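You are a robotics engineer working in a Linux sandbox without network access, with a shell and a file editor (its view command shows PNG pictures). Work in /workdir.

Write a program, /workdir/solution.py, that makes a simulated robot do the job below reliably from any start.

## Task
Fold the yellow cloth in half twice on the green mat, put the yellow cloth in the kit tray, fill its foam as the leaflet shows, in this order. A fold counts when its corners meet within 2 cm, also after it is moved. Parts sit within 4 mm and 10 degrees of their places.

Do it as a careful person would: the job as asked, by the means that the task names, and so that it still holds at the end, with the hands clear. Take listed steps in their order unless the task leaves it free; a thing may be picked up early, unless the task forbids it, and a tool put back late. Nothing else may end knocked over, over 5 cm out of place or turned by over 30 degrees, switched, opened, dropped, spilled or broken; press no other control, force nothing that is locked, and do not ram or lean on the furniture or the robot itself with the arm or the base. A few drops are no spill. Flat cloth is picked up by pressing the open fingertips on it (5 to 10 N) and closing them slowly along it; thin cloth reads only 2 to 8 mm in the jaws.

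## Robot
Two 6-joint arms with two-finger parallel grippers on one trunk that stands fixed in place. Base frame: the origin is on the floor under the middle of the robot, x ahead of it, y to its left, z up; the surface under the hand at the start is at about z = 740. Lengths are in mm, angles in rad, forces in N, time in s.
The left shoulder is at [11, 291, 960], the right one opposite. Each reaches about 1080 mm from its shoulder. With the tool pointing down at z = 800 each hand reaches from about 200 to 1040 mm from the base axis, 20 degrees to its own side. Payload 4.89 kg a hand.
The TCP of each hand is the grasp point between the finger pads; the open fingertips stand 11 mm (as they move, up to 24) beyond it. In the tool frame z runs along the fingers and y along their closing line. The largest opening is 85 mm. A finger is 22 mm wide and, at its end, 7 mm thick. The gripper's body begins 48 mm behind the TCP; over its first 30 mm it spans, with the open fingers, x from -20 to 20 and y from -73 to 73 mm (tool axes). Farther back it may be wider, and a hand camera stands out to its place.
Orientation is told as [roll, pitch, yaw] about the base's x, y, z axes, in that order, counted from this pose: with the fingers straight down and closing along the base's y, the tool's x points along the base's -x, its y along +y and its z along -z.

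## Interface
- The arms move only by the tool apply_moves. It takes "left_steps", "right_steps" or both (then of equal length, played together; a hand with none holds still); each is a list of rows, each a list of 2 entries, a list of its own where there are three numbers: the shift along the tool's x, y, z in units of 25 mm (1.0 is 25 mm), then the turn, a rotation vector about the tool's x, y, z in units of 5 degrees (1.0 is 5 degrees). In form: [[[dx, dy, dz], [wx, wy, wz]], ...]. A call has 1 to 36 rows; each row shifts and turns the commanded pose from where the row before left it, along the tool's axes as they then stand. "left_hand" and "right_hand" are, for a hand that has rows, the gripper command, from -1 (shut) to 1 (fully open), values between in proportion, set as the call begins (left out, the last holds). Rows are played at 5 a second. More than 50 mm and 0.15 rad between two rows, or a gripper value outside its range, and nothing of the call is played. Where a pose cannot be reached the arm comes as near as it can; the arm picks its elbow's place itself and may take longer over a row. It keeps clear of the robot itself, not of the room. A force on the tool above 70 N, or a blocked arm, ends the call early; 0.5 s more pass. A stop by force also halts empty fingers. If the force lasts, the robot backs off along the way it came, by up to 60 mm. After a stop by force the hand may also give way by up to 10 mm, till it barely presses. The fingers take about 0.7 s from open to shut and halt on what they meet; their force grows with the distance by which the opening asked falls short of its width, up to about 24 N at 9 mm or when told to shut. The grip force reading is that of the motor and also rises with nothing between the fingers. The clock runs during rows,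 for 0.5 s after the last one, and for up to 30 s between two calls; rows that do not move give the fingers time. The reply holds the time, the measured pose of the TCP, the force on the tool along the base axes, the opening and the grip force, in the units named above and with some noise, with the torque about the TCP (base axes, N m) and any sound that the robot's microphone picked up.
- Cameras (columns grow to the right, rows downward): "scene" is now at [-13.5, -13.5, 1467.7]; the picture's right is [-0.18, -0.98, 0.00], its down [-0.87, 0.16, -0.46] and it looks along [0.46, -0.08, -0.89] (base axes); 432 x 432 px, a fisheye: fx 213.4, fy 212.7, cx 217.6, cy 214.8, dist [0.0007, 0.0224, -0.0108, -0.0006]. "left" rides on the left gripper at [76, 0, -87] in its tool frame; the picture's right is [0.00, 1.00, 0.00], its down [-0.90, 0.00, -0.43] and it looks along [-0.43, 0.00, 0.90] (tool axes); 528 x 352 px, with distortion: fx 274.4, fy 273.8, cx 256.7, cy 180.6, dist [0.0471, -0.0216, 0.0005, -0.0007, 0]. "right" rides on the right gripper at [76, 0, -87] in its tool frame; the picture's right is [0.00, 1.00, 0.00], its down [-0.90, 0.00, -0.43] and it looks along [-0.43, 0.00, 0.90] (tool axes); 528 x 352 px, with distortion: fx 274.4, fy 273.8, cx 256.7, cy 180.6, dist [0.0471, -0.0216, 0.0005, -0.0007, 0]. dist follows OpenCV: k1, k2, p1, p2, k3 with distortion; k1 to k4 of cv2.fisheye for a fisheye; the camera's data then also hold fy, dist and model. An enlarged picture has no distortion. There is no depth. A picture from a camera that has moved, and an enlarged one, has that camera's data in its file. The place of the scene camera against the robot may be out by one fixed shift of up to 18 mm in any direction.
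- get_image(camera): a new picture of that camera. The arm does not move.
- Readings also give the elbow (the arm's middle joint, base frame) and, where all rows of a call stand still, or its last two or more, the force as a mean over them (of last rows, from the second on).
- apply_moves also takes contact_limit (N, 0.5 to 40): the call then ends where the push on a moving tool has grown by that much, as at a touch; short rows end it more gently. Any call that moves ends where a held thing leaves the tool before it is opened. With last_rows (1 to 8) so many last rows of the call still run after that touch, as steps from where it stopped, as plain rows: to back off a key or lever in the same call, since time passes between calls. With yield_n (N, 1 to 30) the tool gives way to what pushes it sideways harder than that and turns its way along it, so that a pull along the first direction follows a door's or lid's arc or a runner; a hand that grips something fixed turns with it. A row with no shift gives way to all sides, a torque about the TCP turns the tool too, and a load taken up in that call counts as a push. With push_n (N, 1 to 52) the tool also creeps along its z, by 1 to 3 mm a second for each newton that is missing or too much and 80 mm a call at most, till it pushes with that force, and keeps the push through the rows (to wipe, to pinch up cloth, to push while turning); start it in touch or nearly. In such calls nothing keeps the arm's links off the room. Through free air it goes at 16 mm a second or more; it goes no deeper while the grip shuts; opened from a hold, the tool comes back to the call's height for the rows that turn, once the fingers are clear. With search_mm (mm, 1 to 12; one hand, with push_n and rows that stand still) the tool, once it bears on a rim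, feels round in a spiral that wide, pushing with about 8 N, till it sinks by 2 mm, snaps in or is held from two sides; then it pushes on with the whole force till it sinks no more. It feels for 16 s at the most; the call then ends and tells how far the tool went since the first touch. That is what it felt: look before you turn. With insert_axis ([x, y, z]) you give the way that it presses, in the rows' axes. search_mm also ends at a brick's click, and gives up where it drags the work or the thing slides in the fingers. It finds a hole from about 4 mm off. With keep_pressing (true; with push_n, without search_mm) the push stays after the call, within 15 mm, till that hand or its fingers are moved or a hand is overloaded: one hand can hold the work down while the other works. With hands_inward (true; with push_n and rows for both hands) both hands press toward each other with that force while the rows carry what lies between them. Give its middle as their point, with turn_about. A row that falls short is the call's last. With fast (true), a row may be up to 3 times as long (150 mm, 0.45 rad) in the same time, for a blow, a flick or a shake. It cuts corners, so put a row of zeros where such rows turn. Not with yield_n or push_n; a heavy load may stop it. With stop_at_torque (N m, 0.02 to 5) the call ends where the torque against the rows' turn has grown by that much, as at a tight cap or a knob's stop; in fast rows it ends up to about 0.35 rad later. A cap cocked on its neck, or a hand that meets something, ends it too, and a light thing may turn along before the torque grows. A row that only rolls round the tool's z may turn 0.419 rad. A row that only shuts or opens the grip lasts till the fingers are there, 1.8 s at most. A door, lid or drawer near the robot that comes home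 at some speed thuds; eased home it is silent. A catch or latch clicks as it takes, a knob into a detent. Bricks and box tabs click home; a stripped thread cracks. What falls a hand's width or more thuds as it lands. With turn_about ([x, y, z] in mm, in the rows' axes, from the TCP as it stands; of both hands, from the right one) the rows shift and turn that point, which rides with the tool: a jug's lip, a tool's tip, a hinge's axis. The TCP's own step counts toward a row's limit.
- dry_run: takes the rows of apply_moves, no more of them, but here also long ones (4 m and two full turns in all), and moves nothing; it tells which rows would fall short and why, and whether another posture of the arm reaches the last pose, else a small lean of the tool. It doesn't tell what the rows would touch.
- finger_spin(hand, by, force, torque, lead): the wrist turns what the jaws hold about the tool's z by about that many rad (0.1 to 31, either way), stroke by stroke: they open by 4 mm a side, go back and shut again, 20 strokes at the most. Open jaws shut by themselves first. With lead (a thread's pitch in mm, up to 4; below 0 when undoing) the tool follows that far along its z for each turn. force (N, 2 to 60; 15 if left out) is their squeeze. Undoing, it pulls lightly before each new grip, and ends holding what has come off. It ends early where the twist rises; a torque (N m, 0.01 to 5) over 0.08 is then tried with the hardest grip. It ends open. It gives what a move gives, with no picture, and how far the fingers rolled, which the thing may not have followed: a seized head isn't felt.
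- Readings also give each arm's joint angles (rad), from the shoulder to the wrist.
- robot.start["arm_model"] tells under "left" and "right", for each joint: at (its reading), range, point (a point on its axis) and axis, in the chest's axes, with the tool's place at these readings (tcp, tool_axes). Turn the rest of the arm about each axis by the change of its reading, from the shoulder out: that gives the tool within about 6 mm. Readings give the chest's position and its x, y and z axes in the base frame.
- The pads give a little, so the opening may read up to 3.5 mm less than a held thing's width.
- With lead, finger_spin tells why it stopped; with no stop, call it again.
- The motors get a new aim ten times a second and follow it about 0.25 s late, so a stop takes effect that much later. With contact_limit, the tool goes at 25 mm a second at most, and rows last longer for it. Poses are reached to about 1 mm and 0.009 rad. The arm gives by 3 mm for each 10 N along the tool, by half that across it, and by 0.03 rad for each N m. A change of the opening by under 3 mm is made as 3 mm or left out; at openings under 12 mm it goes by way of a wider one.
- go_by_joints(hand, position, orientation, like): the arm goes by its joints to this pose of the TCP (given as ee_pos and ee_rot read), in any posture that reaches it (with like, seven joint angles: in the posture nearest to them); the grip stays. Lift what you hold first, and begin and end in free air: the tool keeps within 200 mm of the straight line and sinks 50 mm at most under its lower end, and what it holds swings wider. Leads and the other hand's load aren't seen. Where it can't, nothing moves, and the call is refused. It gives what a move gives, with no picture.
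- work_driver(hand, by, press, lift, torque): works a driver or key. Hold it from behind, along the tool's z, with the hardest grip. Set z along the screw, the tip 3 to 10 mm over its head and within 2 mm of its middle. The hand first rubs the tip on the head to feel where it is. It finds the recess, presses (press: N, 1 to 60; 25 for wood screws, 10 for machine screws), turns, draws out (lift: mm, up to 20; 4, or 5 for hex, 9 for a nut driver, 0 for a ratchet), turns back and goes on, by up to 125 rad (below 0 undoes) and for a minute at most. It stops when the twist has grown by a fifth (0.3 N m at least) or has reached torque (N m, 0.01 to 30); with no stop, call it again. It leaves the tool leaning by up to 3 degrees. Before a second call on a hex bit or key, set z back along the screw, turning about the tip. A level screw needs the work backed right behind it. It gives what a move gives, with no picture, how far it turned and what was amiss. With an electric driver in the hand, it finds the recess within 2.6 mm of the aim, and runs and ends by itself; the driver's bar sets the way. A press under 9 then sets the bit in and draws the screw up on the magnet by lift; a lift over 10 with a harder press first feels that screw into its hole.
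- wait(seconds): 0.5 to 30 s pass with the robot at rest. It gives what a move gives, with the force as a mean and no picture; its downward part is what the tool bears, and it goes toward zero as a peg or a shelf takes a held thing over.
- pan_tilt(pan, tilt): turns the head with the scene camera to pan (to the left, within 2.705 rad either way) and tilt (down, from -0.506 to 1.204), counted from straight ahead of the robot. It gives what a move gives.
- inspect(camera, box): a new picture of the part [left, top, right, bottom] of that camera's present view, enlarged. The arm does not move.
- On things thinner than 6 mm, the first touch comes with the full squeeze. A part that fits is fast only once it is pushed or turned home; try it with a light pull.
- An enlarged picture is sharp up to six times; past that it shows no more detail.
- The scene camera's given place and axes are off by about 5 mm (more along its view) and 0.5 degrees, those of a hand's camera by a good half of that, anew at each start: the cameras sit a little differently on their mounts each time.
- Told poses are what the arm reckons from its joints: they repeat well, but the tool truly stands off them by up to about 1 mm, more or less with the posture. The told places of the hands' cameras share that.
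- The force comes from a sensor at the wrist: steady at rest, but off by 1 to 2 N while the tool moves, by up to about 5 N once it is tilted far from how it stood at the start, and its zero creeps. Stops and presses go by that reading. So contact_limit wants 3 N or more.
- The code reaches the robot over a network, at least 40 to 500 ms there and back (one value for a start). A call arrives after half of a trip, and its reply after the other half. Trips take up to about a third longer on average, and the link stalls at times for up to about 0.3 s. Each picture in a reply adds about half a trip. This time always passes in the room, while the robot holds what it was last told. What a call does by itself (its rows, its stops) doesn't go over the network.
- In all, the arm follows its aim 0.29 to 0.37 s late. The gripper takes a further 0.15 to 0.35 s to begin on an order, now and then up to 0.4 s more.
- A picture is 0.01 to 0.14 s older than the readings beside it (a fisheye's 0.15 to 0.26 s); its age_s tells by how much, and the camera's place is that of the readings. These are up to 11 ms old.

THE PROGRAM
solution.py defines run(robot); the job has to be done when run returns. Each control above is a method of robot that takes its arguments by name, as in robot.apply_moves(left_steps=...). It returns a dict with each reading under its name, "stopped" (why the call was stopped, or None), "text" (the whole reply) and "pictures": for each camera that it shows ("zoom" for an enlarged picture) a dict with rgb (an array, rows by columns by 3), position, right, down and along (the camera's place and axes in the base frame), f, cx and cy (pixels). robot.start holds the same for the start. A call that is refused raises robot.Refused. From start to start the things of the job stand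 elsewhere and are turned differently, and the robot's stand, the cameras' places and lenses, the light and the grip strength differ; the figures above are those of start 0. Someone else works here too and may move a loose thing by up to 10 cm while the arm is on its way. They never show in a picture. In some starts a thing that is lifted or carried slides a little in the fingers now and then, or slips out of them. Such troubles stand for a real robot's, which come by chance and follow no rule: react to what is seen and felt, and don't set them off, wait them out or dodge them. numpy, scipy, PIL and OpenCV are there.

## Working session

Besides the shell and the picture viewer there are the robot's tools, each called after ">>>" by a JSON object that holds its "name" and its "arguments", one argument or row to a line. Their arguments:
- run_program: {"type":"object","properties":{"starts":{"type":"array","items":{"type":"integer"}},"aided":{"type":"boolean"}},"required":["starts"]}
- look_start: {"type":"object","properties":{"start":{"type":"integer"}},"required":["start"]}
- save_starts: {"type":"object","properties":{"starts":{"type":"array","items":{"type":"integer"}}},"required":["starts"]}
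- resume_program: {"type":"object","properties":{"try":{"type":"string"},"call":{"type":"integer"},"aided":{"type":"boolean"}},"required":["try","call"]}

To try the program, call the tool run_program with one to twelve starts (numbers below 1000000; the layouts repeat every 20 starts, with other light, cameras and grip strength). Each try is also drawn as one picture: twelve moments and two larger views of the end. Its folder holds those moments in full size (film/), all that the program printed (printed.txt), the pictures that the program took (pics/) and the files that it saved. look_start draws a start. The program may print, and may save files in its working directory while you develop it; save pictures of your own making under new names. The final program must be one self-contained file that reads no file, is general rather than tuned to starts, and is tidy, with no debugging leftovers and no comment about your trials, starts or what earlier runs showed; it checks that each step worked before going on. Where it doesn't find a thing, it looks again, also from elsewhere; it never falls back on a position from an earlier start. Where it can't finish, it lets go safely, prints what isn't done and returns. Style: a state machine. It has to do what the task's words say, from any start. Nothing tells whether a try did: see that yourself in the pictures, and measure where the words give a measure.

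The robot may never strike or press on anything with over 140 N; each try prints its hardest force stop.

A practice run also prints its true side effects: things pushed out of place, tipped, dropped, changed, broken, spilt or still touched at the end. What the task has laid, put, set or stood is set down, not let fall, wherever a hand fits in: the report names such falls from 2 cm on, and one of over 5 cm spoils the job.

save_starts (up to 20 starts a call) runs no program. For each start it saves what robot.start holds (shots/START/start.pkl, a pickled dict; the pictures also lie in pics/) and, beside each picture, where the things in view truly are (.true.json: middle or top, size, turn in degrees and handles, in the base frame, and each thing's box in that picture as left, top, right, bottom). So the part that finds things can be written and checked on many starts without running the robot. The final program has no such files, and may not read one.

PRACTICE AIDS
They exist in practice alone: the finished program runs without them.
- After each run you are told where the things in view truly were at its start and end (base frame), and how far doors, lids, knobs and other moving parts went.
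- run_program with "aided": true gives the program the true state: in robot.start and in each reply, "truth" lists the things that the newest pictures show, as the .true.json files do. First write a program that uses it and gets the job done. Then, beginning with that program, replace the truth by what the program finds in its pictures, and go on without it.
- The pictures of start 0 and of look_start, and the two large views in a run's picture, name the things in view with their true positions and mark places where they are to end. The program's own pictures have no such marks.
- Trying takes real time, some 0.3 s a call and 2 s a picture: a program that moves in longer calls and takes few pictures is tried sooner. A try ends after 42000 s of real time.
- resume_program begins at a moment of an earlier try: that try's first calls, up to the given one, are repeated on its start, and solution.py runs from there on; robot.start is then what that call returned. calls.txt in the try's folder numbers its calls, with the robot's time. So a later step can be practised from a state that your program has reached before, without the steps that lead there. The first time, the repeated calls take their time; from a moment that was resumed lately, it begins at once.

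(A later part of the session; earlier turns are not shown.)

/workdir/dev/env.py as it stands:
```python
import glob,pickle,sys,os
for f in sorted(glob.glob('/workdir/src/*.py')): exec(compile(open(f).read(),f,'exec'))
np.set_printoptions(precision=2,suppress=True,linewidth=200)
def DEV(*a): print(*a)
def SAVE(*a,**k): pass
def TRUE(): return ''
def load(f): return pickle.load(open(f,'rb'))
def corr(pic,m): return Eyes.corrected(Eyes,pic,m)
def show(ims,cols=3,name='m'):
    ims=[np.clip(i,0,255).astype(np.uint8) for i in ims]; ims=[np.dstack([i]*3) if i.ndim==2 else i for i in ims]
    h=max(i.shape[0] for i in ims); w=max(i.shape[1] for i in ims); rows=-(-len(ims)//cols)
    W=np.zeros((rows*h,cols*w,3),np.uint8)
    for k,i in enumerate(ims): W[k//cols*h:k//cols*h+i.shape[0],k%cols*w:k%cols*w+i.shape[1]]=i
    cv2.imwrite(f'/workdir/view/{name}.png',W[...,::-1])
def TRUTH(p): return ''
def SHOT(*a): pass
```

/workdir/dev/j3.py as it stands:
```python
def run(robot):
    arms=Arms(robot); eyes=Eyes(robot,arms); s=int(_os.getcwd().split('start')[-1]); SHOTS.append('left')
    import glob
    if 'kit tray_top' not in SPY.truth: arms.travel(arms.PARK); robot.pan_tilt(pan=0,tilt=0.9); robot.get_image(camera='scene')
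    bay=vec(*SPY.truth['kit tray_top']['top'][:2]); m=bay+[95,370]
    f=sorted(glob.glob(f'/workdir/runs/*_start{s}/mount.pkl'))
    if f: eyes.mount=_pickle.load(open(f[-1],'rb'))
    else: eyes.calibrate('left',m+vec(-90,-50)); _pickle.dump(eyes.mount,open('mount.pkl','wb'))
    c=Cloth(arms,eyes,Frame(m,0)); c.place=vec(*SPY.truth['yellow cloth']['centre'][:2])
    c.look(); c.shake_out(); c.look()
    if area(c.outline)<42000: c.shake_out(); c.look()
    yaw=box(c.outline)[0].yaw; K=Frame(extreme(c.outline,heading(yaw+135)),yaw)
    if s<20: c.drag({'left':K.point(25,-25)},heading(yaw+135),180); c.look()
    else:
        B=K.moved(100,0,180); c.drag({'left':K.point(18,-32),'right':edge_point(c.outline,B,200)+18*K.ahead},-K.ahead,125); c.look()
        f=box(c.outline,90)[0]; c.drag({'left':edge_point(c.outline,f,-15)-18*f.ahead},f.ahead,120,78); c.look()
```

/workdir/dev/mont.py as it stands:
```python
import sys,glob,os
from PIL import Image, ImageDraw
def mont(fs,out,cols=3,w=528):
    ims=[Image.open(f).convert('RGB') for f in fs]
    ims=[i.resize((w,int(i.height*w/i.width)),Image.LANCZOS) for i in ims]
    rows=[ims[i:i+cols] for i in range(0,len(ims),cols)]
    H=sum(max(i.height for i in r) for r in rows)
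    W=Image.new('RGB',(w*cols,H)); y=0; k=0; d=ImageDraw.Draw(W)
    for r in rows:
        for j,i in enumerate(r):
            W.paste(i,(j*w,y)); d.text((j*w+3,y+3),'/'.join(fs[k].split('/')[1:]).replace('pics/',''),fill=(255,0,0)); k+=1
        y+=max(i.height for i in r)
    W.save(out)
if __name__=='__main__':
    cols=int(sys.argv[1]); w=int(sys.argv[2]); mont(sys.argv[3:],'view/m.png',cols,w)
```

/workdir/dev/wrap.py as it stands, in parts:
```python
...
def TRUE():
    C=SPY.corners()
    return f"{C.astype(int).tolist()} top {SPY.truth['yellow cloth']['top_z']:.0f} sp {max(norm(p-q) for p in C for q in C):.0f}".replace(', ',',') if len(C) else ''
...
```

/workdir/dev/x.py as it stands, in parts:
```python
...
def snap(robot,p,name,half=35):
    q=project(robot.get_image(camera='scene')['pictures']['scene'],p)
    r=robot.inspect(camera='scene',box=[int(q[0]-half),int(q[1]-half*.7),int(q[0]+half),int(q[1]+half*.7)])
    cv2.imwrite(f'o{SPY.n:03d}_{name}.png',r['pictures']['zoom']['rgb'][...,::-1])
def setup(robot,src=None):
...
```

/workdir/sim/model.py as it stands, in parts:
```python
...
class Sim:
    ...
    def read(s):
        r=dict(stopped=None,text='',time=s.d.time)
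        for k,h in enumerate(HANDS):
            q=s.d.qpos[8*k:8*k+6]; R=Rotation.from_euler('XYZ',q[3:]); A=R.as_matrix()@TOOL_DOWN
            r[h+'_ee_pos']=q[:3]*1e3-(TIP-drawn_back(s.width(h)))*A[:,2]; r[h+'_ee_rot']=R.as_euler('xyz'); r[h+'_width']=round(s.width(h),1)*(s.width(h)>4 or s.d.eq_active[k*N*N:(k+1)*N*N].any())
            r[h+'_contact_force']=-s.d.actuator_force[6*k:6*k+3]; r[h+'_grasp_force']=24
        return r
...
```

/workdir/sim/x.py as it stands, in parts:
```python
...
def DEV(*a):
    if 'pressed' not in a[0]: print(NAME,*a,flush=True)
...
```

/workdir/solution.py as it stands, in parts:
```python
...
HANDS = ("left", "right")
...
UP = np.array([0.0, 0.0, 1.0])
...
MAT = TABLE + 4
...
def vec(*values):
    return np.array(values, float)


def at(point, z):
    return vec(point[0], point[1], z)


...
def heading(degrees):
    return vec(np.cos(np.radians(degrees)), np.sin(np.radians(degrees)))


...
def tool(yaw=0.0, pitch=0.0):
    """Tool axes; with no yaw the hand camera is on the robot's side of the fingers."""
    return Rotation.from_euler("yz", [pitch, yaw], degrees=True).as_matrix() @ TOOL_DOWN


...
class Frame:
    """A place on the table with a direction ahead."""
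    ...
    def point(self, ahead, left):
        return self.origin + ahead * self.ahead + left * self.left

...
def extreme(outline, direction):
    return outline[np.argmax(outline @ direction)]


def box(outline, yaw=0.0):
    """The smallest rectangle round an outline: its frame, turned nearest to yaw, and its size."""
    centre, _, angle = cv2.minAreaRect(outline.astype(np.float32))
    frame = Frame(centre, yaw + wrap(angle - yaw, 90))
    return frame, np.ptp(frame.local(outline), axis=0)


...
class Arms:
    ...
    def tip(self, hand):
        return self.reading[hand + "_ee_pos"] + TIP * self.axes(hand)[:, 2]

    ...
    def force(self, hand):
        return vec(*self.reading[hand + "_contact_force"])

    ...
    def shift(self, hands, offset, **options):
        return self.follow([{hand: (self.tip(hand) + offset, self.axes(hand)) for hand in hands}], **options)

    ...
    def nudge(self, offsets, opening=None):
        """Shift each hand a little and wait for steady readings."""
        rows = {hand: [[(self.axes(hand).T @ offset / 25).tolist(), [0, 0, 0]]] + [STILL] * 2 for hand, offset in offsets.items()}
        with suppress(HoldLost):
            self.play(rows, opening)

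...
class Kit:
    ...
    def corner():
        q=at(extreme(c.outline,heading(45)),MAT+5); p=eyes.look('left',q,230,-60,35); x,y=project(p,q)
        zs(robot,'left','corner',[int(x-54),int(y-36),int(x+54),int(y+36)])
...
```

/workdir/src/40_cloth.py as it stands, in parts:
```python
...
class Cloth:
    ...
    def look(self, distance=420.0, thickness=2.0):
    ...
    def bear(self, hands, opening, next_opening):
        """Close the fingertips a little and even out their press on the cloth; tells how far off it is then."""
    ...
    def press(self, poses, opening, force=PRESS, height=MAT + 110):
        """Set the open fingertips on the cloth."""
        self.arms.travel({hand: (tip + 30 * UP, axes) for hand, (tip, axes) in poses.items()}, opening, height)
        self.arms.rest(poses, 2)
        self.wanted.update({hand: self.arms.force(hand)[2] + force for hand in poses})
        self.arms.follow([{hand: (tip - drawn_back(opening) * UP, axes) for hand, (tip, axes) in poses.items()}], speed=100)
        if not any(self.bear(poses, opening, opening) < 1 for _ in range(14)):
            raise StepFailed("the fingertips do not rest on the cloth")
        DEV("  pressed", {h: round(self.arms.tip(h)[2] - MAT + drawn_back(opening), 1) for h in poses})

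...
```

View /workdir/view/m.png

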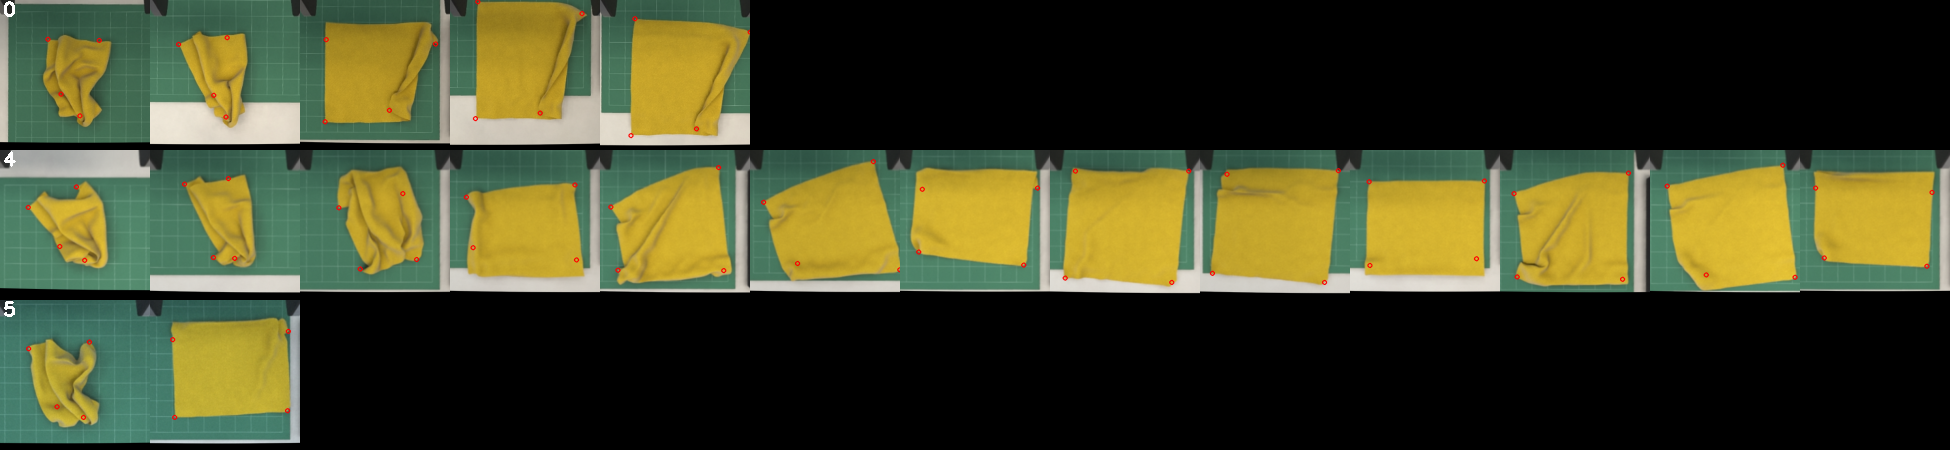

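```bash
cd /workdir && for s in 1 2 3 6 7 8 9; do echo == $s lifts $(grep -c " gap " runs/134_start$s/res.txt); k=$(grep -n "diagonals" runs/134_start$s/res.txt | tail -1 | cut -d: -f1); tail -n +$((k-1)) runs/134_start$s/res.txt | grep -v "pressed\|error\|diagonals" | sed -e "s/'left': //; s/'right': //; s/\],\[/ /g; s/,7\([4-9][0-9]\)/,\1/g; s/ top 7/ t/" | tr -d "[]{}()" | tr -s ' ' | cut -c1-120; done; grep -A3 "^3[0-9] " runs/134_start5/log.txt | grep -v "^ *C " | cut -c1-150 | head -36
```

```text
== 1 lifts 1
83 look 86500 296. 303. 5.2 471,319,41 507,36,50 786,51,53 765,342,45 t59 sp 414
94 take 2.4, 22.3, 2.0, 22.8 487,323,41 518,41,50 777,54,54 752,344,45 t61 sp 396
97 hangs 2.4, 2.0 827,256,57 805,-18,61 815,-30,64 827,257,63 top 902 sp 287
98 laid 714,258,47 709,-29,53 711,-36,57 712,256,49 t67 sp 294
98 FOLD1 8.3
110 met 4.1, 2.0 714,258,47 712,240,48 712,234,48 711,256,49 t69 sp 24
116 zipped 4.1, 2.4 714,258,47 711,240,49 712,234,48 712,256,48 t71 sp 24
120 hangs 3.7, 2.4 831,258,58 842,252,70 838,253,63 831,259,60 top 906 sp 17
121 laid 708,261,45 709,245,49 707,254,48 706,261,47 t74 sp 17
132 look 22976 159. 154. -1.8 708,261,46 713,241,51 710,253,48 706,261,47 t67 sp 22
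132 FOLD2 21.6
154 shut 3.7, 3.1 708,261,45 710,243,50 710,253,47 706,261,47 t68 sp 19
156 hangs 3.7, 2.7 809,-129,95 826,-130,812 820,-122,807 808,-121,804 top 940 sp 24
157 laid 692,-127,45 692,-138,50 692,-126,48 690,-122,46 t71 sp 17
162 look 22912 155. 154. -0.8243408203125 692,-127,45 692,-138,50 692,-126,48 690,-122,46 t62 sp 17
162 STOW 16.6
== 2 lifts 2
118 look 86199 295. 306. 14.5 479,267,41 561,-8,51 826,61,55 763,342,45 t60 sp 404
128 take 2.4, 23.8, 1.9, 23.7 494,275,41 568,-1,51 819,57,51 752,338,45 t60 sp 391
131 hangs 2.4, 1.9 825,259,59 807,-20,61 827,-26,64 829,258,65 top 904 sp 285
132 laid 715,260,45 705,-27,54 708,-27,58 711,257,47 t67 sp 287
132 FOLD1 5.4
146 met 4.1, 1.9 715,259,45 710,246,53 712,250,48 711,260,47 t72 sp 16
154 zipped 3.6, 2.4 715,259,45 710,246,52 712,250,48 711,260,47 t70 sp 16
158 hangs 3.6, 1.9 828,261,56 836,251,67 832,257,63 829,259,57 top 904 sp 17
159 laid 713,260,45 711,247,52 710,254,48 714,257,46 t71 sp 15
170 look 22642 154. 154. -1.6 713,260,45 710,247,52 710,254,48 714,257,46 t64 sp 15
170 FOLD2 15.1
191 shut 3.6, 1.9 713,260,45 710,247,52 710,254,48 714,257,46 t64 sp 15
193 hangs 3.6, 1.9 808,-122,96 823,-123,816 818,-116,811 811,-115,806 top 941 sp 25
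194 laid 693,-128,45 691,-140,54 691,-130,48 692,-126,46 t68 sp 16
199 look 22842 153. 154. -2.5 693,-128,45 691,-140,54 692,-130,48 692,-126,46 t63 sp 16
199 STOW 16.2
== 3 lifts 1
73 look 86062 296. 304. 2.1 487,326,46 509,43,41 784,43,52 783,332,48 t54 sp 410
83 take 2.4, 38.1, 1.9, 37.5 501,330,46 518,47,41 775,44,51 769,334,48 t67 sp 396
86 hangs 2.4, 1.9 819,256,56 804,-20,63 828,-25,61 830,256,64 top 903 sp 281
87 laid 714,259,45 706,-26,54 713,-29,60 710,258,50 t68 sp 288
87 FOLD1 9.7
101 met 4.1, 1.9 713,260,45 699,211,60 709,243,49 710,258,47 t77 sp 53
107 zipped 4.1, 1.9 713,260,45 697,208,58 709,243,48 709,258,47 t77 sp 56
111 hangs 3.6, 1.9 823,261,57 843,222,75 827,256,62 827,259,59 top 905 sp 47
112 laid 707,263,45 699,231,55 704,263,47 707,260,47 t69 sp 34
123 look 22860 156. 154. 0.0 707,263,45 700,231,54 706,262,47 708,259,47 t65 sp 34
123 FOLD2 34.0
144 shut 3.6, 3.1 707,263,45 700,232,54 706,262,47 708,259,47 t64 sp 33
146 hangs 3.6, 2.9 811,-137,92 828,-145,817 816,-127,805 817,-129,802 top 939 sp 31
147 laid 693,-128,45 685,-144,53 692,-123,47 689,-123,45 t67 sp 23
152 look 23182 154. 155. 0.5906571745872498 693,-128,45 686,-144,53 692,-123,46 689,-123,45 t64 sp 23
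152 STOW 22.9
== 6 lifts 1
68 look 85276 293. 302. -1.7 525,248,41 529,-36,41 810,-55,52 819,235,45 t55 sp 416
80 take 2.6, 3.2, 2.0, 25.4 537,251,41 538,-34,41 800,-51,52 805,239,45 t62 sp 401
83 hangs 2.6, 2.0 872,197,57 857,-81,60 876,-91,59 873,193,62 top 902 sp 288
84 laid 763,199,45 762,-90,52 765,-96,57 762,194,47 t67 sp 295
84 FOLD1 8.4
96 met 4.0, 2.0 763,199,45 754,136,59 761,150,54 762,194,47 t81 sp 65
102 zipped 4.0, 2.3 761,200,45 753,137,59 760,151,54 760,195,47 t79 sp 65
106 hangs 3.6, 2.3 878,202,59 880,187,71 886,184,58 879,198,59 top 905 sp 20
107 laid 757,204,45 758,187,49 762,184,54 757,200,47 t72 sp 22
118 look 22710 158. 153. -0.4658050537109375 756,204,45 759,185,50 762,182,53 756,201,47 t66 sp 24
118 FOLD2 24.2
141 shut 3.6, 2.3 756,204,45 757,188,49 761,185,53 756,201,47 t67 sp 21
143 hangs 3.6, 2.0 862,-227,94 877,-225,809 878,-226,802 862,-222,802 top 938 sp 21
144 laid 736,-225,45 740,-237,55 739,-229,51 735,-223,46 t67 sp 17
149 look 23690 162. 155. 0.0 736,-225,45 740,-237,55 739,-229,52 735,-223,46 t65 sp 17
149 STOW 17.4
== 7 lifts 1
71 look 85426 294. 303. 12.2 477,223,41 552,-51,41 820,1,52 763,288,45 t53 sp 409
83 take 2.3, 31.1, 2.1, 31.2 490,228,42 563,-46,41 814,5,54 749,289,45 t60 sp 394
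86 hangs 2.3, 2.1 872,246,58 858,-32,63 871,-39,66 872,246,63 top 904 sp 285
87 laid 763,250,47 757,-38,55 759,-40,61 764,247,48 t68 sp 290
87 FOLD1 6.6
101 met 4.7, 2.1 762,250,48 758,204,55 761,203,48 764,247,49 t76 sp 47
109 zipped 4.4, 2.3 762,250,48 756,203,53 760,204,48 764,247,49 t74 sp 48
113 hangs 3.9, 2.3 869,249,59 885,230,69 873,237,62 870,245,54 top 906 sp 27
114 laid 761,247,45 761,225,51 762,237,48 765,243,46 t77 sp 23
125 look 22447 156. 152. -2.0 762,247,45 760,225,50 761,238,48 765,244,46 t67 sp 23
125 FOLD2 22.6
148 shut 3.6, 2.1 762,247,45 760,225,50 761,238,48 765,244,46 t65 sp 23
150 hangs 3.6, 2.1 867,-176,94 876,-187,814 871,-168,807 866,-166,801 top 939 sp 27
151 laid 740,-175,45 737,-196,51 739,-172,48 739,-170,46 t68 sp 27
156 look 22787 157. 154. 0.5456576347351074 740,-173,45 737,-194,51 738,-170,48 739,-168,46 t64 sp 27
156 STOW 26.6
== 8 lifts 1
55 look 86599 297. 303. 6.9 468,256,41 507,-30,41 793,-1,47 760,289,45 t52 sp 414
68 take 2.5, 31.1, 1.9, 30.3 484,264,41 516,-24,41 783,2,49 748,290,45 t66 sp 398
71 hangs 2.5, 1.9 822,248,57 806,-34,56 818,-36,59 824,247,67 top 902 sp 284
72 laid 713,249,45 710,-44,51 713,-47,54 710,246,47 t68 sp 296
72 FOLD1 5.2
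86 met 4.7, 1.9 713,248,45 711,223,52 708,200,48 710,246,47 t73 sp 48
94 zipped 3.7, 1.9 713,248,45 711,222,52 708,202,48 710,246,47 t73 sp 46
98 hangs 3.7, 1.9 818,248,56 836,245,71 831,249,62 820,245,57 top 905 sp 24
99 laid 710,250,45 710,244,50 708,250,50 712,247,46 t76 sp 8
110 look 22782 156. 152. -1.3 709,250,45 714,236,46 708,250,52 711,247,45 t69 sp 16
110 FOLD2 16.4
131 shut 3.7, 2.8 709,250,45 714,236,47 708,250,51 711,247,45 t68 sp 16
133 hangs 3.7, 2.5 809,-181,92 826,-183,807 818,-171,803 807,-176,802 top 939 sp 23
134 laid 689,-175,45 692,-184,50 690,-171,49 686,-171,45 t69 sp 15
139 look 23486 157. 156. 0.5025816559791565 689,-175,45 692,-184,50 690,-171,49 686,-171,45 t59 sp 15
139 STOW 15.2
== 9 lifts 1
55 look 85279 294. 302. 8.0 412,294,41 459,6,41 731,43,59 705,328,45 t59 sp 406
67 take 2.4, 28.6, 1.9, 28.3 426,300,41 468,13,43 720,42,60 693,329,45 t60 sp 392
70 hangs 2.4, 1.9 771,257,56 760,-24,57 795,-35,70 773,254,64 top 903 sp 293
71 laid 665,258,45 660,-29,53 654,-36,60 662,253,47 t67 sp 295
71 FOLD1 11.6
85 met 5.3, 1.9 665,258,45 665,239,48 653,213,56 663,258,47 t74 sp 48
93 zipped 4.1, 1.9 663,259,45 663,244,47 652,213,52 661,258,47 t71 sp 48
97 hangs 3.6, 1.9 764,260,55 791,259,71 774,247,64 766,259,58 top 905 sp 31
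98 laid 660,260,45 659,248,52 656,250,48 659,260,47 t73 sp 14
109 look 22716 155. 154. -1.9 660,260,45 662,246,51 658,250,48 660,260,47 t67 sp 15
109 FOLD2 15.4
130 shut 3.6, 1.9 660,260,45 662,246,51 658,251,48 660,260,47 t66 sp 15
132 hangs 3.6, 1.9 762,-130,91 777,-133,806 763,-127,803 758,-123,801 top 939 sp 22
133 laid 641,-129,45 642,-137,52 638,-123,46 636,-121,45 t68 sp 18
138 look 23184 154. 157. 0.0 642,-129,45 642,-137,52 638,-123,46 636,-121,45 t61 sp 18
138 STOW 18.5
30 t=62.2 r=278 <genexpr>>bear>nudge  {left_steps: 3, right_steps: 3, left_hand: -0.29, right_hand: -0.29}
     l [551.2, 199.7, 769.0] [-0.1  0.1  2.7] F[-1.1, 0.5, 6.3] w30.4 g0.3
     r [559.4, 32.5, 768.8] [0.  0.2 2.3] F[-0.3, -0.6, 4.7] w29.4 g0.0
31 t=63.5 r=283 <genexpr>>bear>nudge  {left_steps: 3, right_steps: 3, left_hand: -0.29, right_hand: -0.29}
     l [551.2, 199.7, 769.0] [-0.1  0.1  2.7] F[-0.7, 0.6, 5.6] w30.4 g0.1
     r [559.4, 32.5, 768.8] [0.  0.2 2.3] F[-0.4, -0.6, 4.6] w29.4 g0.0
32 t=64.8 r=289 <genexpr>>bear>nudge  {left_steps: 3, right_steps: 3, left_hand: -0.29, right_hand: -0.29}
     l [551.2, 199.6, 768.9] [-0.1  0.   2.7] F[-3.2, 0.6, 12.3] w30.4 g0.1
     r [559.4, 32.5, 768.7] [0.  0.2 2.3] F[-1.1, -1.3, 7.1] w29.4 g0.3
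33 t=66.0 r=294 <genexpr>>bear>nudge  {left_steps: 3, right_steps: 3, left_hand: -0.29, right_hand: -0.29}
     l [551.1, 199.7, 769.1] [-0.1  0.   2.7] F[0.5, 0.2, 2.8] w30.4 g0.3
     r [559.4, 32.5, 768.7] [0.  0.2 2.3] F[-1.2, -0.9, 7.3] w29.4 g0.6
34 t=67.3 r=300 <genexpr>>bear>nudge  {left_steps: 3, right_steps: 3, left_hand: -0.29, right_hand: -0.29}
     l [551.1, 199.7, 769.1] [-0.1  0.   2.7] F[0.4, 0.1, 4.1] w30.4 g0.7
     r [559.4, 32.3, 768.8] [0.1 0.1 2.3] F[-0.2, 1.7, 4.8] w29.4 g0.1
35 t=68.6 r=306 <genexpr>>bear>nudge  {left_steps: 3, right_steps: 3, left_hand: -0.29, right_hand: -0.29}
     l [551.2, 199.6, 769.0] [-0.1  0.   2.7] F[-0.2, 0.6, 4.7] w30.4 g0.8
     r [559.4, 32.5, 768.8] [0.  0.2 2.3] F[-1.3, -0.2, 7.3] w29.4 g0.2
36 t=69.8 r=314 <genexpr>>bear>nudge  {left_steps: 3, right_steps: 3, left_hand: -0.29, right_hand: -0.29}
     l [551.1, 199.6, 769.1] [-0.1  0.1  2.7] F[0.9, 0.3, 4.1] w30.4 g0.1
     r [559.4, 32.5, 768.8] [0.  0.2 2.3] F[-0.7, -0.3, 5.0] w29.4 g0.5
37 t=71.1 r=322 <genexpr>>bear>nudge  {left_steps: 3, right_steps: 3, left_hand: -0.29, right_hand: -0.29}
     l [551.2, 199.6, 768.9] [0.  0.  2.7] F[-1.7, 0.8, 9.6] w30.4 g0.4
     r [559.4, 32.5, 768.8] [0.  0.2 2.3] F[-0.3, -0.5, 5.3] w29.4 g0.4
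38 t=72.4 r=329 <genexpr>>bear>nudge  {left_steps: 3, right_steps: 3, left_hand: -0.29, right_hand: -0.29}
     l [551.2, 199.6, 768.8] [-0.1  0.   2.7] F[-4.2, 1.0, 15.5] w30.4 g0.8
     r [559.4, 32.3, 768.8] [0.1 0.1 2.3] F[-1.0, 1.4, 6.6] w29.4 g0.6
39 t=73.6 r=335 <genexpr>>bear>nudge  {left_steps: 3, right_steps: 3, left_hand: -0.29, right_hand: -0.29}
     l [551.1, 199.6, 769.3] [-0.1  0.1  2.7] F[0.3, -0.2, 0.6] w30.4 g0.0
     r [559.4, 32.3, 768.8] [0.1 0.1 2.3] F[-1.0, 0.8, 7.1] w29.4 g0.2
```

```bash
cd /workdir && python3 dev/mont.py 4 400 $(for s in 1 2 3 6 7 8 9; do ls runs/134_start$s/o*corner.png; done)
```

```text
(no output)
```

View /workdir/view/m.png

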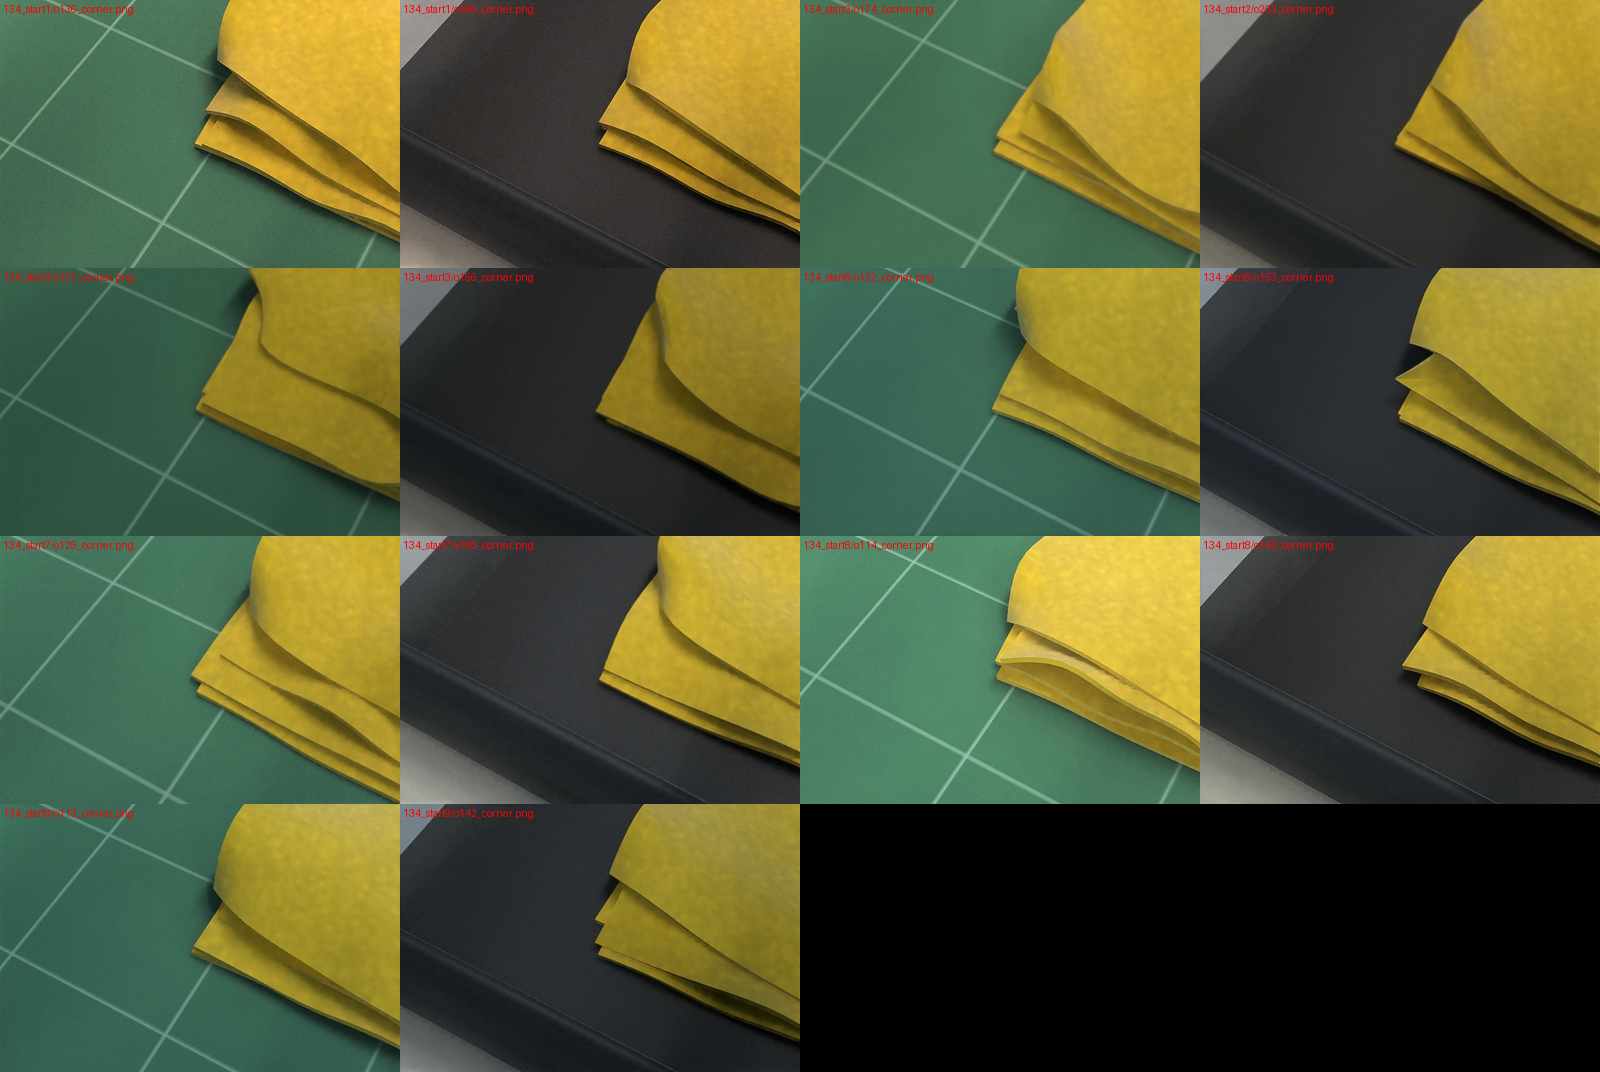

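```bash
cd /workdir
python3 - <<'E'
p='src/40_cloth.py'; s=open(p).read()
s=s.replace("if not any(self.bear(poses, opening, opening) < 1 for _ in range(14)):","if not any(self.bear(poses, opening, opening) < max(1, 0.3 * count) for count in range(14)):")
open(p,'w').write(s)
E
cat > dev/a1.py <<'E'
def run(robot):
    a,e,c,bay,s=setup(robot); c.trail=vec(1,0); c.look(300,4)
    for dist in (15,12,12):
        frame=box(c.outline,0)[0]; corner=Frame(extreme(c.outline,heading(45)),frame.yaw)
        c.press({"left":(at(corner.point(-30,-60),MAT+7),tool(frame.yaw-90))},0,3)
        DEV('down',TRUE())
        a.shift(["left"],at(dist*frame.left,0),speed=40,push_n=3); DEV('slid',a.force('left'),TRUE())
        a.nudge({"left":30*UP}); DEV('up',TRUE())
    c.look(300,4)
E
cat src/*.py dev/x.py dev/a1.py dev/wrap.py > solution.py && python3 -c "import solution"
```

```text
(no output)
```

>>> {"name": "resume_program", "arguments": {
  "try": "134_start3",
  "call": 123,
  "aided": true
}}

```text
start 3: the program ran to its end; ended at 316 s after 38 calls; force stops 0; side effects: none; picture: runs/135_start3/film.png
truly, at the start (base frame, mm): yellow cloth middle [759.0, 264.0, 759.0], its own corners [[721.0, 332.0, 761.0], [681.0, 264.0, 745.0], [849.0, 171.0, 746.0], [891.0, 317.0, 745.0]], 32% lying open; green mat top [725.0, 180.0, 744.0], turned 90.0 degrees; kit tray top [630.0, -190.0, 744.0], turned -90.0 degrees; blue spray bottle middle [647.0, -431.0, 789.0], turned -131.0 degrees; red primer bottle middle [664.0, -379.0, 774.0], turned -6.0 degrees; green wax tube middle [808.0, -374.0, 780.0], turned 58.0 degrees; pocket squeegee middle [559.0, -345.0, 789.0], turned -90.0 degrees; felt block middle [470.0, -422.0, 770.0], turned -134.0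 degrees; kit tray middle [680.0, -190.0, 755.0], turned -90.0 degrees
truly, at the end (base frame, mm): yellow cloth middle [640.0, 194.0, 749.0], its own corners [[707.0, 263.0, 745.0], [700.0, 266.0, 747.0], [709.0, 264.0, 748.0], [708.0, 259.0, 747.0]], 26% lying open; green mat top [725.0, 180.0, 744.0], turned 90.0 degrees; kit tray top [630.0, -190.0, 744.0], turned -90.0 degrees; blue spray bottle middle [647.0, -431.0, 789.0], turned -131.0 degrees; red primer bottle middle [664.0, -379.0, 774.0], turned -6.0 degrees; green wax tube middle [808.0, -374.0, 780.0], turned 58.0 degrees; pocket squeegee middle [559.0, -345.0, 789.0], turned -90.0 degrees; felt block middle [470.0, -422.0, 770.0], turned -134.0 degrees; kit tray middle [680.0, -190.0, 755.0], turned -90.0 degrees
```

>>> {"name": "resume_program", "arguments": {
  "try": "134_start7",
  "call": 125,
  "aided": true
}}

```text
start 7: the program ran to its end; ended at 309 s after 38 calls; force stops 0; side effects: none; picture: runs/136_start7/film.png
truly, at the start (base frame, mm): yellow cloth middle [765.0, 146.0, 757.0], its own corners [[730.0, 194.0, 753.0], [685.0, 139.0, 745.0], [878.0, 97.0, 745.0], [870.0, 256.0, 746.0]], 40% lying open; green mat top [775.0, 130.0, 744.0], turned 90.0 degrees; kit tray top [680.0, -240.0, 744.0], turned -90.0 degrees; blue spray bottle middle [670.0, -499.0, 789.0], turned -94.0 degrees; red primer bottle middle [824.0, -427.0, 774.0], turned 78.0 degrees; green wax tube middle [504.0, -442.0, 780.0], turned 160.0 degrees; pocket squeegee middle [609.0, -395.0, 789.0], turned -90.0 degrees; felt block middle [756.0, -433.0, 770.0], turned 24.0 degrees; kit tray middle [730.0, -240.0, 755.0], turned -90.0 degrees
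truly, at the end (base frame, mm): yellow cloth middle [691.0, 185.0, 749.0], its own corners [[761.0, 247.0, 746.0], [754.0, 254.0, 748.0], [758.0, 253.0, 745.0], [764.0, 245.0, 747.0]], 26% lying open; green mat top [775.0, 130.0, 744.0], turned 90.0 degrees; kit tray top [680.0, -240.0, 744.0], turned -90.0 degrees; blue spray bottle middle [670.0, -499.0, 789.0], turned -94.0 degrees; red primer bottle middle [824.0, -427.0, 774.0], turned 78.0 degrees; green wax tube middle [504.0, -442.0, 780.0], turned 160.0 degrees; pocket squeegee middle [609.0, -395.0, 789.0], turned -90.0 degrees; felt block middle [756.0, -433.0, 770.0], turned 24.0 degrees; kit tray middle [730.0, -240.0, 755.0], turned -90.0 degrees
```

```bash
cd /workdir && cat > dev/r.sh <<'E'
#!/bin/bash
# compact res of runs matching the args
for g in "$@"; do for d in $(ls -d runs/${g}* | sort -V); do echo "== ${d#runs/}"; grep -v "${X:-pressed}" $d/res.txt | sed -e "s/'left': //; s/'right': //; s/\],\[/ /g; s/,7\([4-9][0-9]\)/,\1/g; s/ top 7/ t/; s/array//g" | tr -d "[]{}()" | tr -s ' ' | cut -c1-130; done; done
E
chmod +x dev/r.sh; X=zzz dev/r.sh 135 136; python3 dev/mont.py 4 400 runs/13[56]_*/o*look.png
```

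```text
== 135_start3
5 look 22816 156. 153. 0.0 707,263,45 700,231,54 706,262,47 708,259,47 t65 sp 34
13 pressed 3.7
13 down 707,263,45 700,233,52 706,262,47 708,259,47 t65 sp 32
14 slid 0.3 -2.1 3.4 707,263,45 701,248,51 707,263,47 708,259,47 t66 sp 17
15 up 707,263,45 701,251,51 707,263,47 708,259,47 t66 sp 15
23 pressed 3.3
23 down 707,263,45 701,251,51 707,263,47 708,259,47 t66 sp 15
24 slid 0. -1.4 2.1 707,263,45 700,260,50 709,264,48 708,260,47 t69 sp 10
25 up 707,263,45 700,260,50 709,264,48 708,259,47 t67 sp 10
33 pressed 3.6
33 down 707,263,45 700,260,50 709,264,48 708,259,47 t67 sp 10
34 slid -0.2 -2. 2.9 707,263,45 697,266,48 709,264,48 708,260,47 t75 sp 13
35 up 707,263,45 700,266,47 709,264,48 708,259,47 t67 sp 11
38 look 22574 157. 154. 2.9 707,263,45 700,266,47 709,264,48 708,259,47 t67 sp 11
== 136_start7
5 look 22449 156. 152. -2.2 762,247,45 760,225,50 761,238,48 765,244,46 t67 sp 23
13 pressed 4.0
13 down 762,247,45 760,227,51 761,240,48 764,244,46 t67 sp 21
14 slid -0.2 -1.6 3.6 762,247,45 759,239,50 760,246,47 765,245,46 t68 sp 10
15 up 762,247,45 758,239,50 760,246,47 764,245,46 t69 sp 10
23 pressed 4.0
23 down 762,247,45 758,239,50 760,246,47 764,244,46 t69 sp 10
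24 slid 0. -1.5 3.4 762,247,45 757,247,49 760,251,45 765,245,46 t67 sp 9
25 up 761,247,45 757,248,49 760,251,45 764,245,46 t69 sp 8
33 pressed 4.1
33 down 761,247,45 757,248,49 760,251,45 764,245,46 t68 sp 8
34 slid -0.2 -1.7 3.3 762,247,46 754,253,49 758,253,45 764,246,47 t68 sp 12
35 up 761,247,46 754,254,48 758,253,45 764,245,47 t67 sp 13
38 look 22749 156. 154. 0.0 761,247,46 754,254,48 758,253,45 764,245,47 t67 sp 13
```

View /workdir/view/m.png

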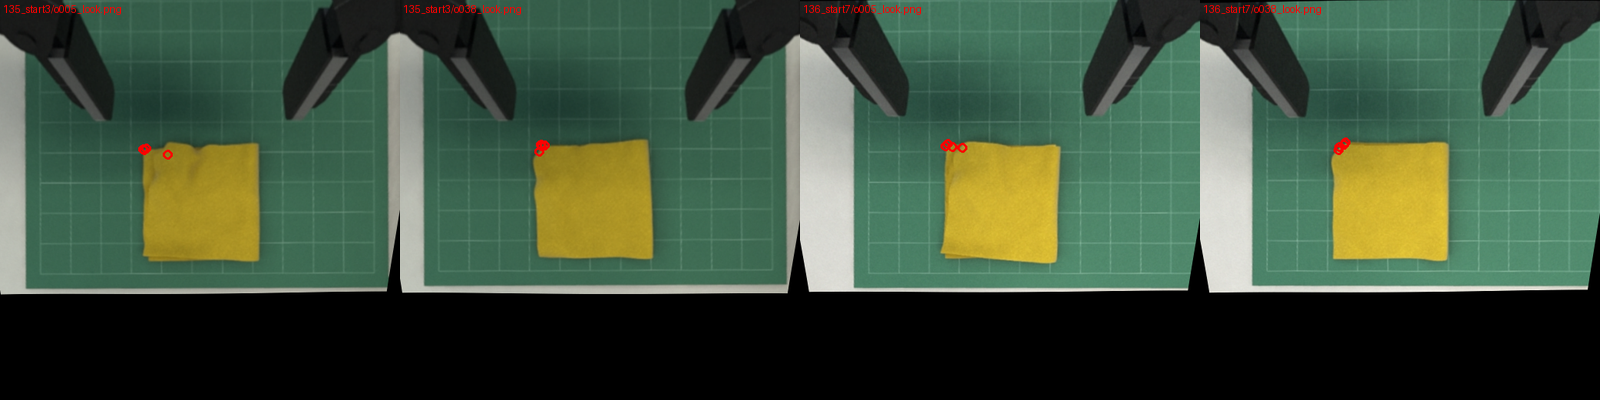

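```bash
cd /workdir
cat > dev/a1.py <<'E'
def run(robot):
    a,e,c,bay,s=setup(robot); c.trail=vec(1,0)
    if s==4:
        for i in range(5):
            a.shift(HANDS,vec(25,0,0),speed=70,push_n=7); DEV(a.tip('left'),a.force('left'),a.tip('right'),a.force('right'),TRUE())
            snap(robot,vec(640,130,744),'drag',75)
        return
    c.look(300,4)
    for dist in (14,14,14):
        frame=box(c.outline,0)[0]; corner=Frame(extreme(c.outline,heading(45)),frame.yaw)
        c.press({"left":(at(corner.point(-30,-60),MAT+7),tool(frame.yaw-90))},0,3)
        a.shift(["left"],at(dist*heading(frame.yaw+75),0),speed=40,push_n=3)
        a.nudge({"left":30*UP}); DEV('up',TRUE())
    c.look(300,4)
E
cat src/*.py dev/x.py dev/a1.py dev/wrap.py > solution.py && python3 -c "import solution"; grep -A4 "^7[0-3] " runs/134_start4/log.txt | cut -c1-170 | head -24
```

```text
70 t=144.6 r=672 <genexpr>>bear>nudge  {left_steps: 3, right_steps: 3, left_hand: -0.29, right_hand: -0.29}
     l [652.8, 216.2, 768.6] [0.  0.1 2.7] F[-1.6, 1.1, 6.9] w30.4 g0.3
     r [671.2, 48.9, 768.9] [ 0.1 -0.1  2.8] F[-0.2, -1.0, 4.7] w29.6 g0.5
     C [[528,237,751],[498,-25,748],[688,-21,745],[653,255,745]] top 765 sp 320
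71 t=146.1 r=679 <genexpr>>bear>nudge  {left_steps: 3, right_steps: 3, left_hand: -0.29, right_hand: -0.29}
     l [652.8, 216.2, 768.6] [0.  0.1 2.7] F[-1.6, 0.8, 6.8] w30.4 g0.2
     r [671.3, 48.9, 768.8] [ 0.1 -0.1  2.8] F[-0.9, -1.1, 7.2] w29.6 g0.2
     C [[528,237,751],[498,-25,748],[688,-21,745],[653,255,745]] top 765 sp 320
##   pressed {'left': 1.2, 'right': 1.4}
72 t=149.9 r=698 spread>smooth>drag  {left_steps: 11, right_steps: 11, push_n: 7}
     l [778.2, 222.6, 767.6] [ 0.  -0.2  2.7] F[-3.2, -0.1, 7.0] w24.3 g2.5
     r [794.9, 54.5, 768.3] [-0.1  0.2  2.7] F[-5.7, -0.2, 7.5] w30.1 g0.8
     C [[524,239,745],[523,-29,747],[784,-17,745],[684,257,745]] top 779 sp 365
##   dragged [array([-3.2, -0.1,  7. ]), array([-5.7, -0.2,  7.5])] [[524,239,745],[523,-29,747],[784,-17,745],[684,257,745]] top 779 sp 365
73 t=151.4 r=702 smooth>drag>nudge  {left_steps: 3, right_steps: 3, left_hand: -0.2, right_hand: -0.2}
     l [777.5, 222.5, 795.0] [ 0.  -0.2  2.7] F[0.0, 0.4, -0.6] w33.6 g0.1
     r [795.9, 54.1, 795.4] [-0.1  0.2  2.7] F[-0.3, -1.0, 0.0] w33.9 g0.1
     C [[524,239,745],[523,-29,747],[784,-16,745],[684,257,745]] top 779 sp 364
74 t=155.4 r=705 look>look>travel  {left_steps: 15, right_steps: 15, left_hand: 1.0, right_hand: 1.0}
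```

>>> {"name": "resume_program", "arguments": {
  "try": "134_start9",
  "call": 138,
  "aided": true
}}

```text
start 9: the program ran to its end; ended at 323 s after 16 calls; force stops 1, the hardest at 210 N; side effects: microfibre is still touched; picture: runs/137_start9/film.png
truly, at the start (base frame, mm): yellow cloth middle [674.0, 271.0, 758.0], its own corners [[657.0, 314.0, 748.0], [591.0, 285.0, 745.0], [753.0, 163.0, 745.0], [802.0, 311.0, 745.0]], 33% lying open; green mat top [675.0, 180.0, 744.0], turned 90.0 degrees; kit tray top [580.0, -190.0, 744.0], turned -90.0 degrees; blue spray bottle middle [605.0, -358.0, 789.0], turned -51.0 degrees; red primer bottle middle [350.0, -285.0, 774.0], turned 3.0 degrees; green wax tube middle [674.0, -349.0, 780.0], turned 54.0 degrees; pocket squeegee middle [509.0, -345.0, 789.0], turned -90.0 degrees; felt block middle [663.0, -451.0, 770.0], turned -61.0 degrees; cleaning kit leaflet middle [897.0, -355.0, 873.0], turned -91.0 degrees; kit tray middle [630.0, -190.0, 755.0], turned -90.0 degrees
truly, at the end (base frame, mm): yellow cloth middle [576.0, -196.0, 748.0], its own corners [[648.0, -131.0, 745.0], [656.0, -145.0, 745.0], [643.0, -125.0, 747.0], [643.0, -122.0, 745.0]], 27% lying open; kit tray top [580.0, -190.0, 744.0], turned -90.0 degrees; blue spray bottle middle [605.0, -358.0, 789.0], turned -51.0 degrees; red primer bottle middle [350.0, -285.0, 774.0], turned 3.0 degrees; green wax tube middle [674.0, -349.0, 780.0], turned 54.0 degrees; pocket squeegee middle [509.0, -345.0, 789.0], turned -90.0 degrees; felt block middle [663.0, -451.0, 770.0], turned -61.0 degrees; kit tray middle [630.0, -190.0, 755.0], turned -90.0 degrees; cleaning kit leaflet middle [897.0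, -355.0, 873.0], turned -91.0 degrees
```

>>> {"name": "resume_program", "arguments": {
  "try": "134_start4",
  "call": 71,
  "aided": true
}}

```text
start 4: the program ran to its end; ended at 161 s after 17 calls; force stops 0; side effects: microfibre is still touched; picture: runs/138_start4/film.png
truly, at the start (base frame, mm): yellow cloth middle [736.0, 213.0, 761.0], its own corners [[699.0, 258.0, 745.0], [664.0, 195.0, 745.0], [850.0, 216.0, 745.0], [798.0, 338.0, 745.0]], 30% lying open; green mat top [675.0, 180.0, 744.0], turned 90.0 degrees; kit tray top [580.0, -190.0, 744.0], turned -90.0 degrees; blue spray bottle middle [733.0, -427.0, 789.0], turned -82.0 degrees; red primer bottle middle [759.0, -358.0, 774.0], turned 19.0 degrees; green wax tube middle [562.0, -344.0, 780.0], turned -133.0 degrees; pocket squeegee middle [509.0, -345.0, 789.0], turned -90.0 degrees; felt block middle [659.0, -347.0, 770.0], turned -109.0 degrees; kit tray middle [630.0, -190.0, 755.0], turned -90.0 degrees
truly, at the end (base frame, mm): yellow cloth middle [645.0, 108.0, 749.0], its own corners [[521.0, 233.0, 752.0], [524.0, -27.0, 745.0], [805.0, -21.0, 745.0], [745.0, 266.0, 745.0]], 87% lying open; green mat top [675.0, 180.0, 744.0], turned 90.0 degrees; kit tray top [580.0, -190.0, 744.0], turned -90.0 degrees; red primer bottle middle [759.0, -358.0, 774.0], turned 19.0 degrees; felt block middle [659.0, -347.0, 770.0], turned -109.0 degrees; kit tray middle [630.0, -190.0, 755.0], turned -90.0 degrees; cleaning kit leaflet middle [911.0, -305.0, 873.0], turned -86.0 degrees
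```

```bash
cd /workdir && tail -n +8 runs/137_start9/log.txt | grep -v "^ *C " | cut -c1-190; dev/r.sh 138; python3 dev/mont.py 3 500 runs/137_*/o*look.png runs/138_*/o*drag.png
```

```text
4 t=302.8 r=3 look>look  {left_steps: 1}
     l [610.8, -182.7, 942.0] [-4.  11.6 -1.1] F[-0.5, 0.1, -0.2] w85.2 g0.1
5 t=302.8 r=3 look>look>picture get_image {camera: left}
## look 23288 [155. 156.] 0.0 [[642,-129,745],[642,-137,752],[638,-123,746],[636,-121,745]] top 761 sp 18
6 t=307.7 r=6 press>travel  {left_steps: 17, left_hand: -1.0}
     l [608.9, -181.5, 804.7] [ -0.4   0.2 -90. ] F[0.0, -0.2, 0.8] w0.0 g17.6
7 t=309.1 r=7 press  {left_steps: 2}
     l [608.9, -181.5, 804.9] [ -0.4   0.1 -90. ] F[0.2, -0.3, 0.7] w0.0 g16.6
8 t=310.6 r=9 press  {left_steps: 3}
     l [609.1, -181.8, 775.0] [  0.1   0.2 -90. ] F[0.2, 0.4, 0.6] w0.0 g17.2
9 t=312.3 r=10 <genexpr>>bear>nudge  {left_steps: 3, left_hand: -1.0}
     l [609.0, -181.5, 774.2] [  0.2   0.1 -90. ] F[-0.1, 0.0, 0.2] w0.0 g16.8
10 t=313.8 r=11 <genexpr>>bear>nudge  {left_steps: 3, left_hand: -1.0}
     l [609.3, -181.8, 773.2] [  0.2   0.1 -90. ] F[0.0, 0.1, 0.6] w0.0 g16.9
11 t=315.4 r=12 <genexpr>>bear>nudge  {left_steps: 3, left_hand: -1.0}
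     l [609.2, -181.6, 772.2] [  0.2   0.1 -90. ] F[-0.3, 0.6, 0.8] w0.0 g17.3
12 t=317.0 r=13 <genexpr>>bear>nudge  {left_steps: 3, left_hand: -1.0}
     l [609.0, -181.6, 771.1] [  0.2   0.1 -90. ] F[0.1, 0.6, 0.5] w0.0 g16.6
13 t=318.6 r=14 <genexpr>>bear>nudge  {left_steps: 3, left_hand: -1.0}
     l [609.0, -181.7, 770.4] [  0.2   0.1 -90. ] F[-0.5, 0.2, 0.5] w0.0 g17.2
14 t=320.2 r=15 <genexpr>>bear>nudge  {left_steps: 3, left_hand: -1.0}
     l [609.1, -181.7, 769.3] [  0.2   0.1 -90. ] F[-0.5, 0.1, 0.5] w0.0 g16.9
15 t=321.7 r=17 <genexpr>>bear>nudge  {left_steps: 3, left_hand: -1.0}
     l [608.9, -181.7, 768.4] [  0.2   0.1 -90. ] F[-0.4, -0.1, 0.8] w0.0 g17.6
16 t=323.1 r=22 <genexpr>>bear>nudge  {left_steps: 3, left_hand: -1.0}
     l [609.8, -182.5, 770.6] [  0.5  -0.1 -90.3] F[0.0, 0.6, 0.9] w6.0 g25.6
     STOP stopped in row 3 (left hand): the force on the tool passed its limit at 210 N (the readings are from after the stop); the commanded pose is now the measured one
## FAILED stopped in row 3 (left hand): the force on the tool passed its limit at 210 N (the readings are from after the stop); the commanded pose is now the measured one
== 138_start4
3 678.3 216.1 744.3 -1.9 0.1 6.8 694.1 49. 744.8 -6.8 0.1 7.9 529,237,50 500,-25,51 704,-22,45 665,255,45 t65 sp 325
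6 702.2 216.4 744.6 -10.9 0.4 15.2 719.9 49.4 744.7 -6.1 -1.2 8.2 529,239,48 502,-28,54 730,-21,45 687,256,45 t63 sp 339
9 727.3 216.1 744.5 -7.8 -0.2 10.7 744.5 49.2 744.7 -6.3 1.3 7.6 529,238,45 510,-30,56 755,-21,45 700,261,45 t74 sp 348
12 752.2 216.3 744.4 -4. 1. 5.8 769.5 49. 744.6 -6.1 1.2 7.2 528,240,45 524,-28,48 780,-22,45 719,266,45 t74 sp 364
15 777.8 216.7 744.6 -4.8 0.4 7.3 793.9 49.4 744.7 -5.2 -1. 6.9 521,233,52 524,-27,45 805,-21,45 745,266,45 t83 sp 381
```

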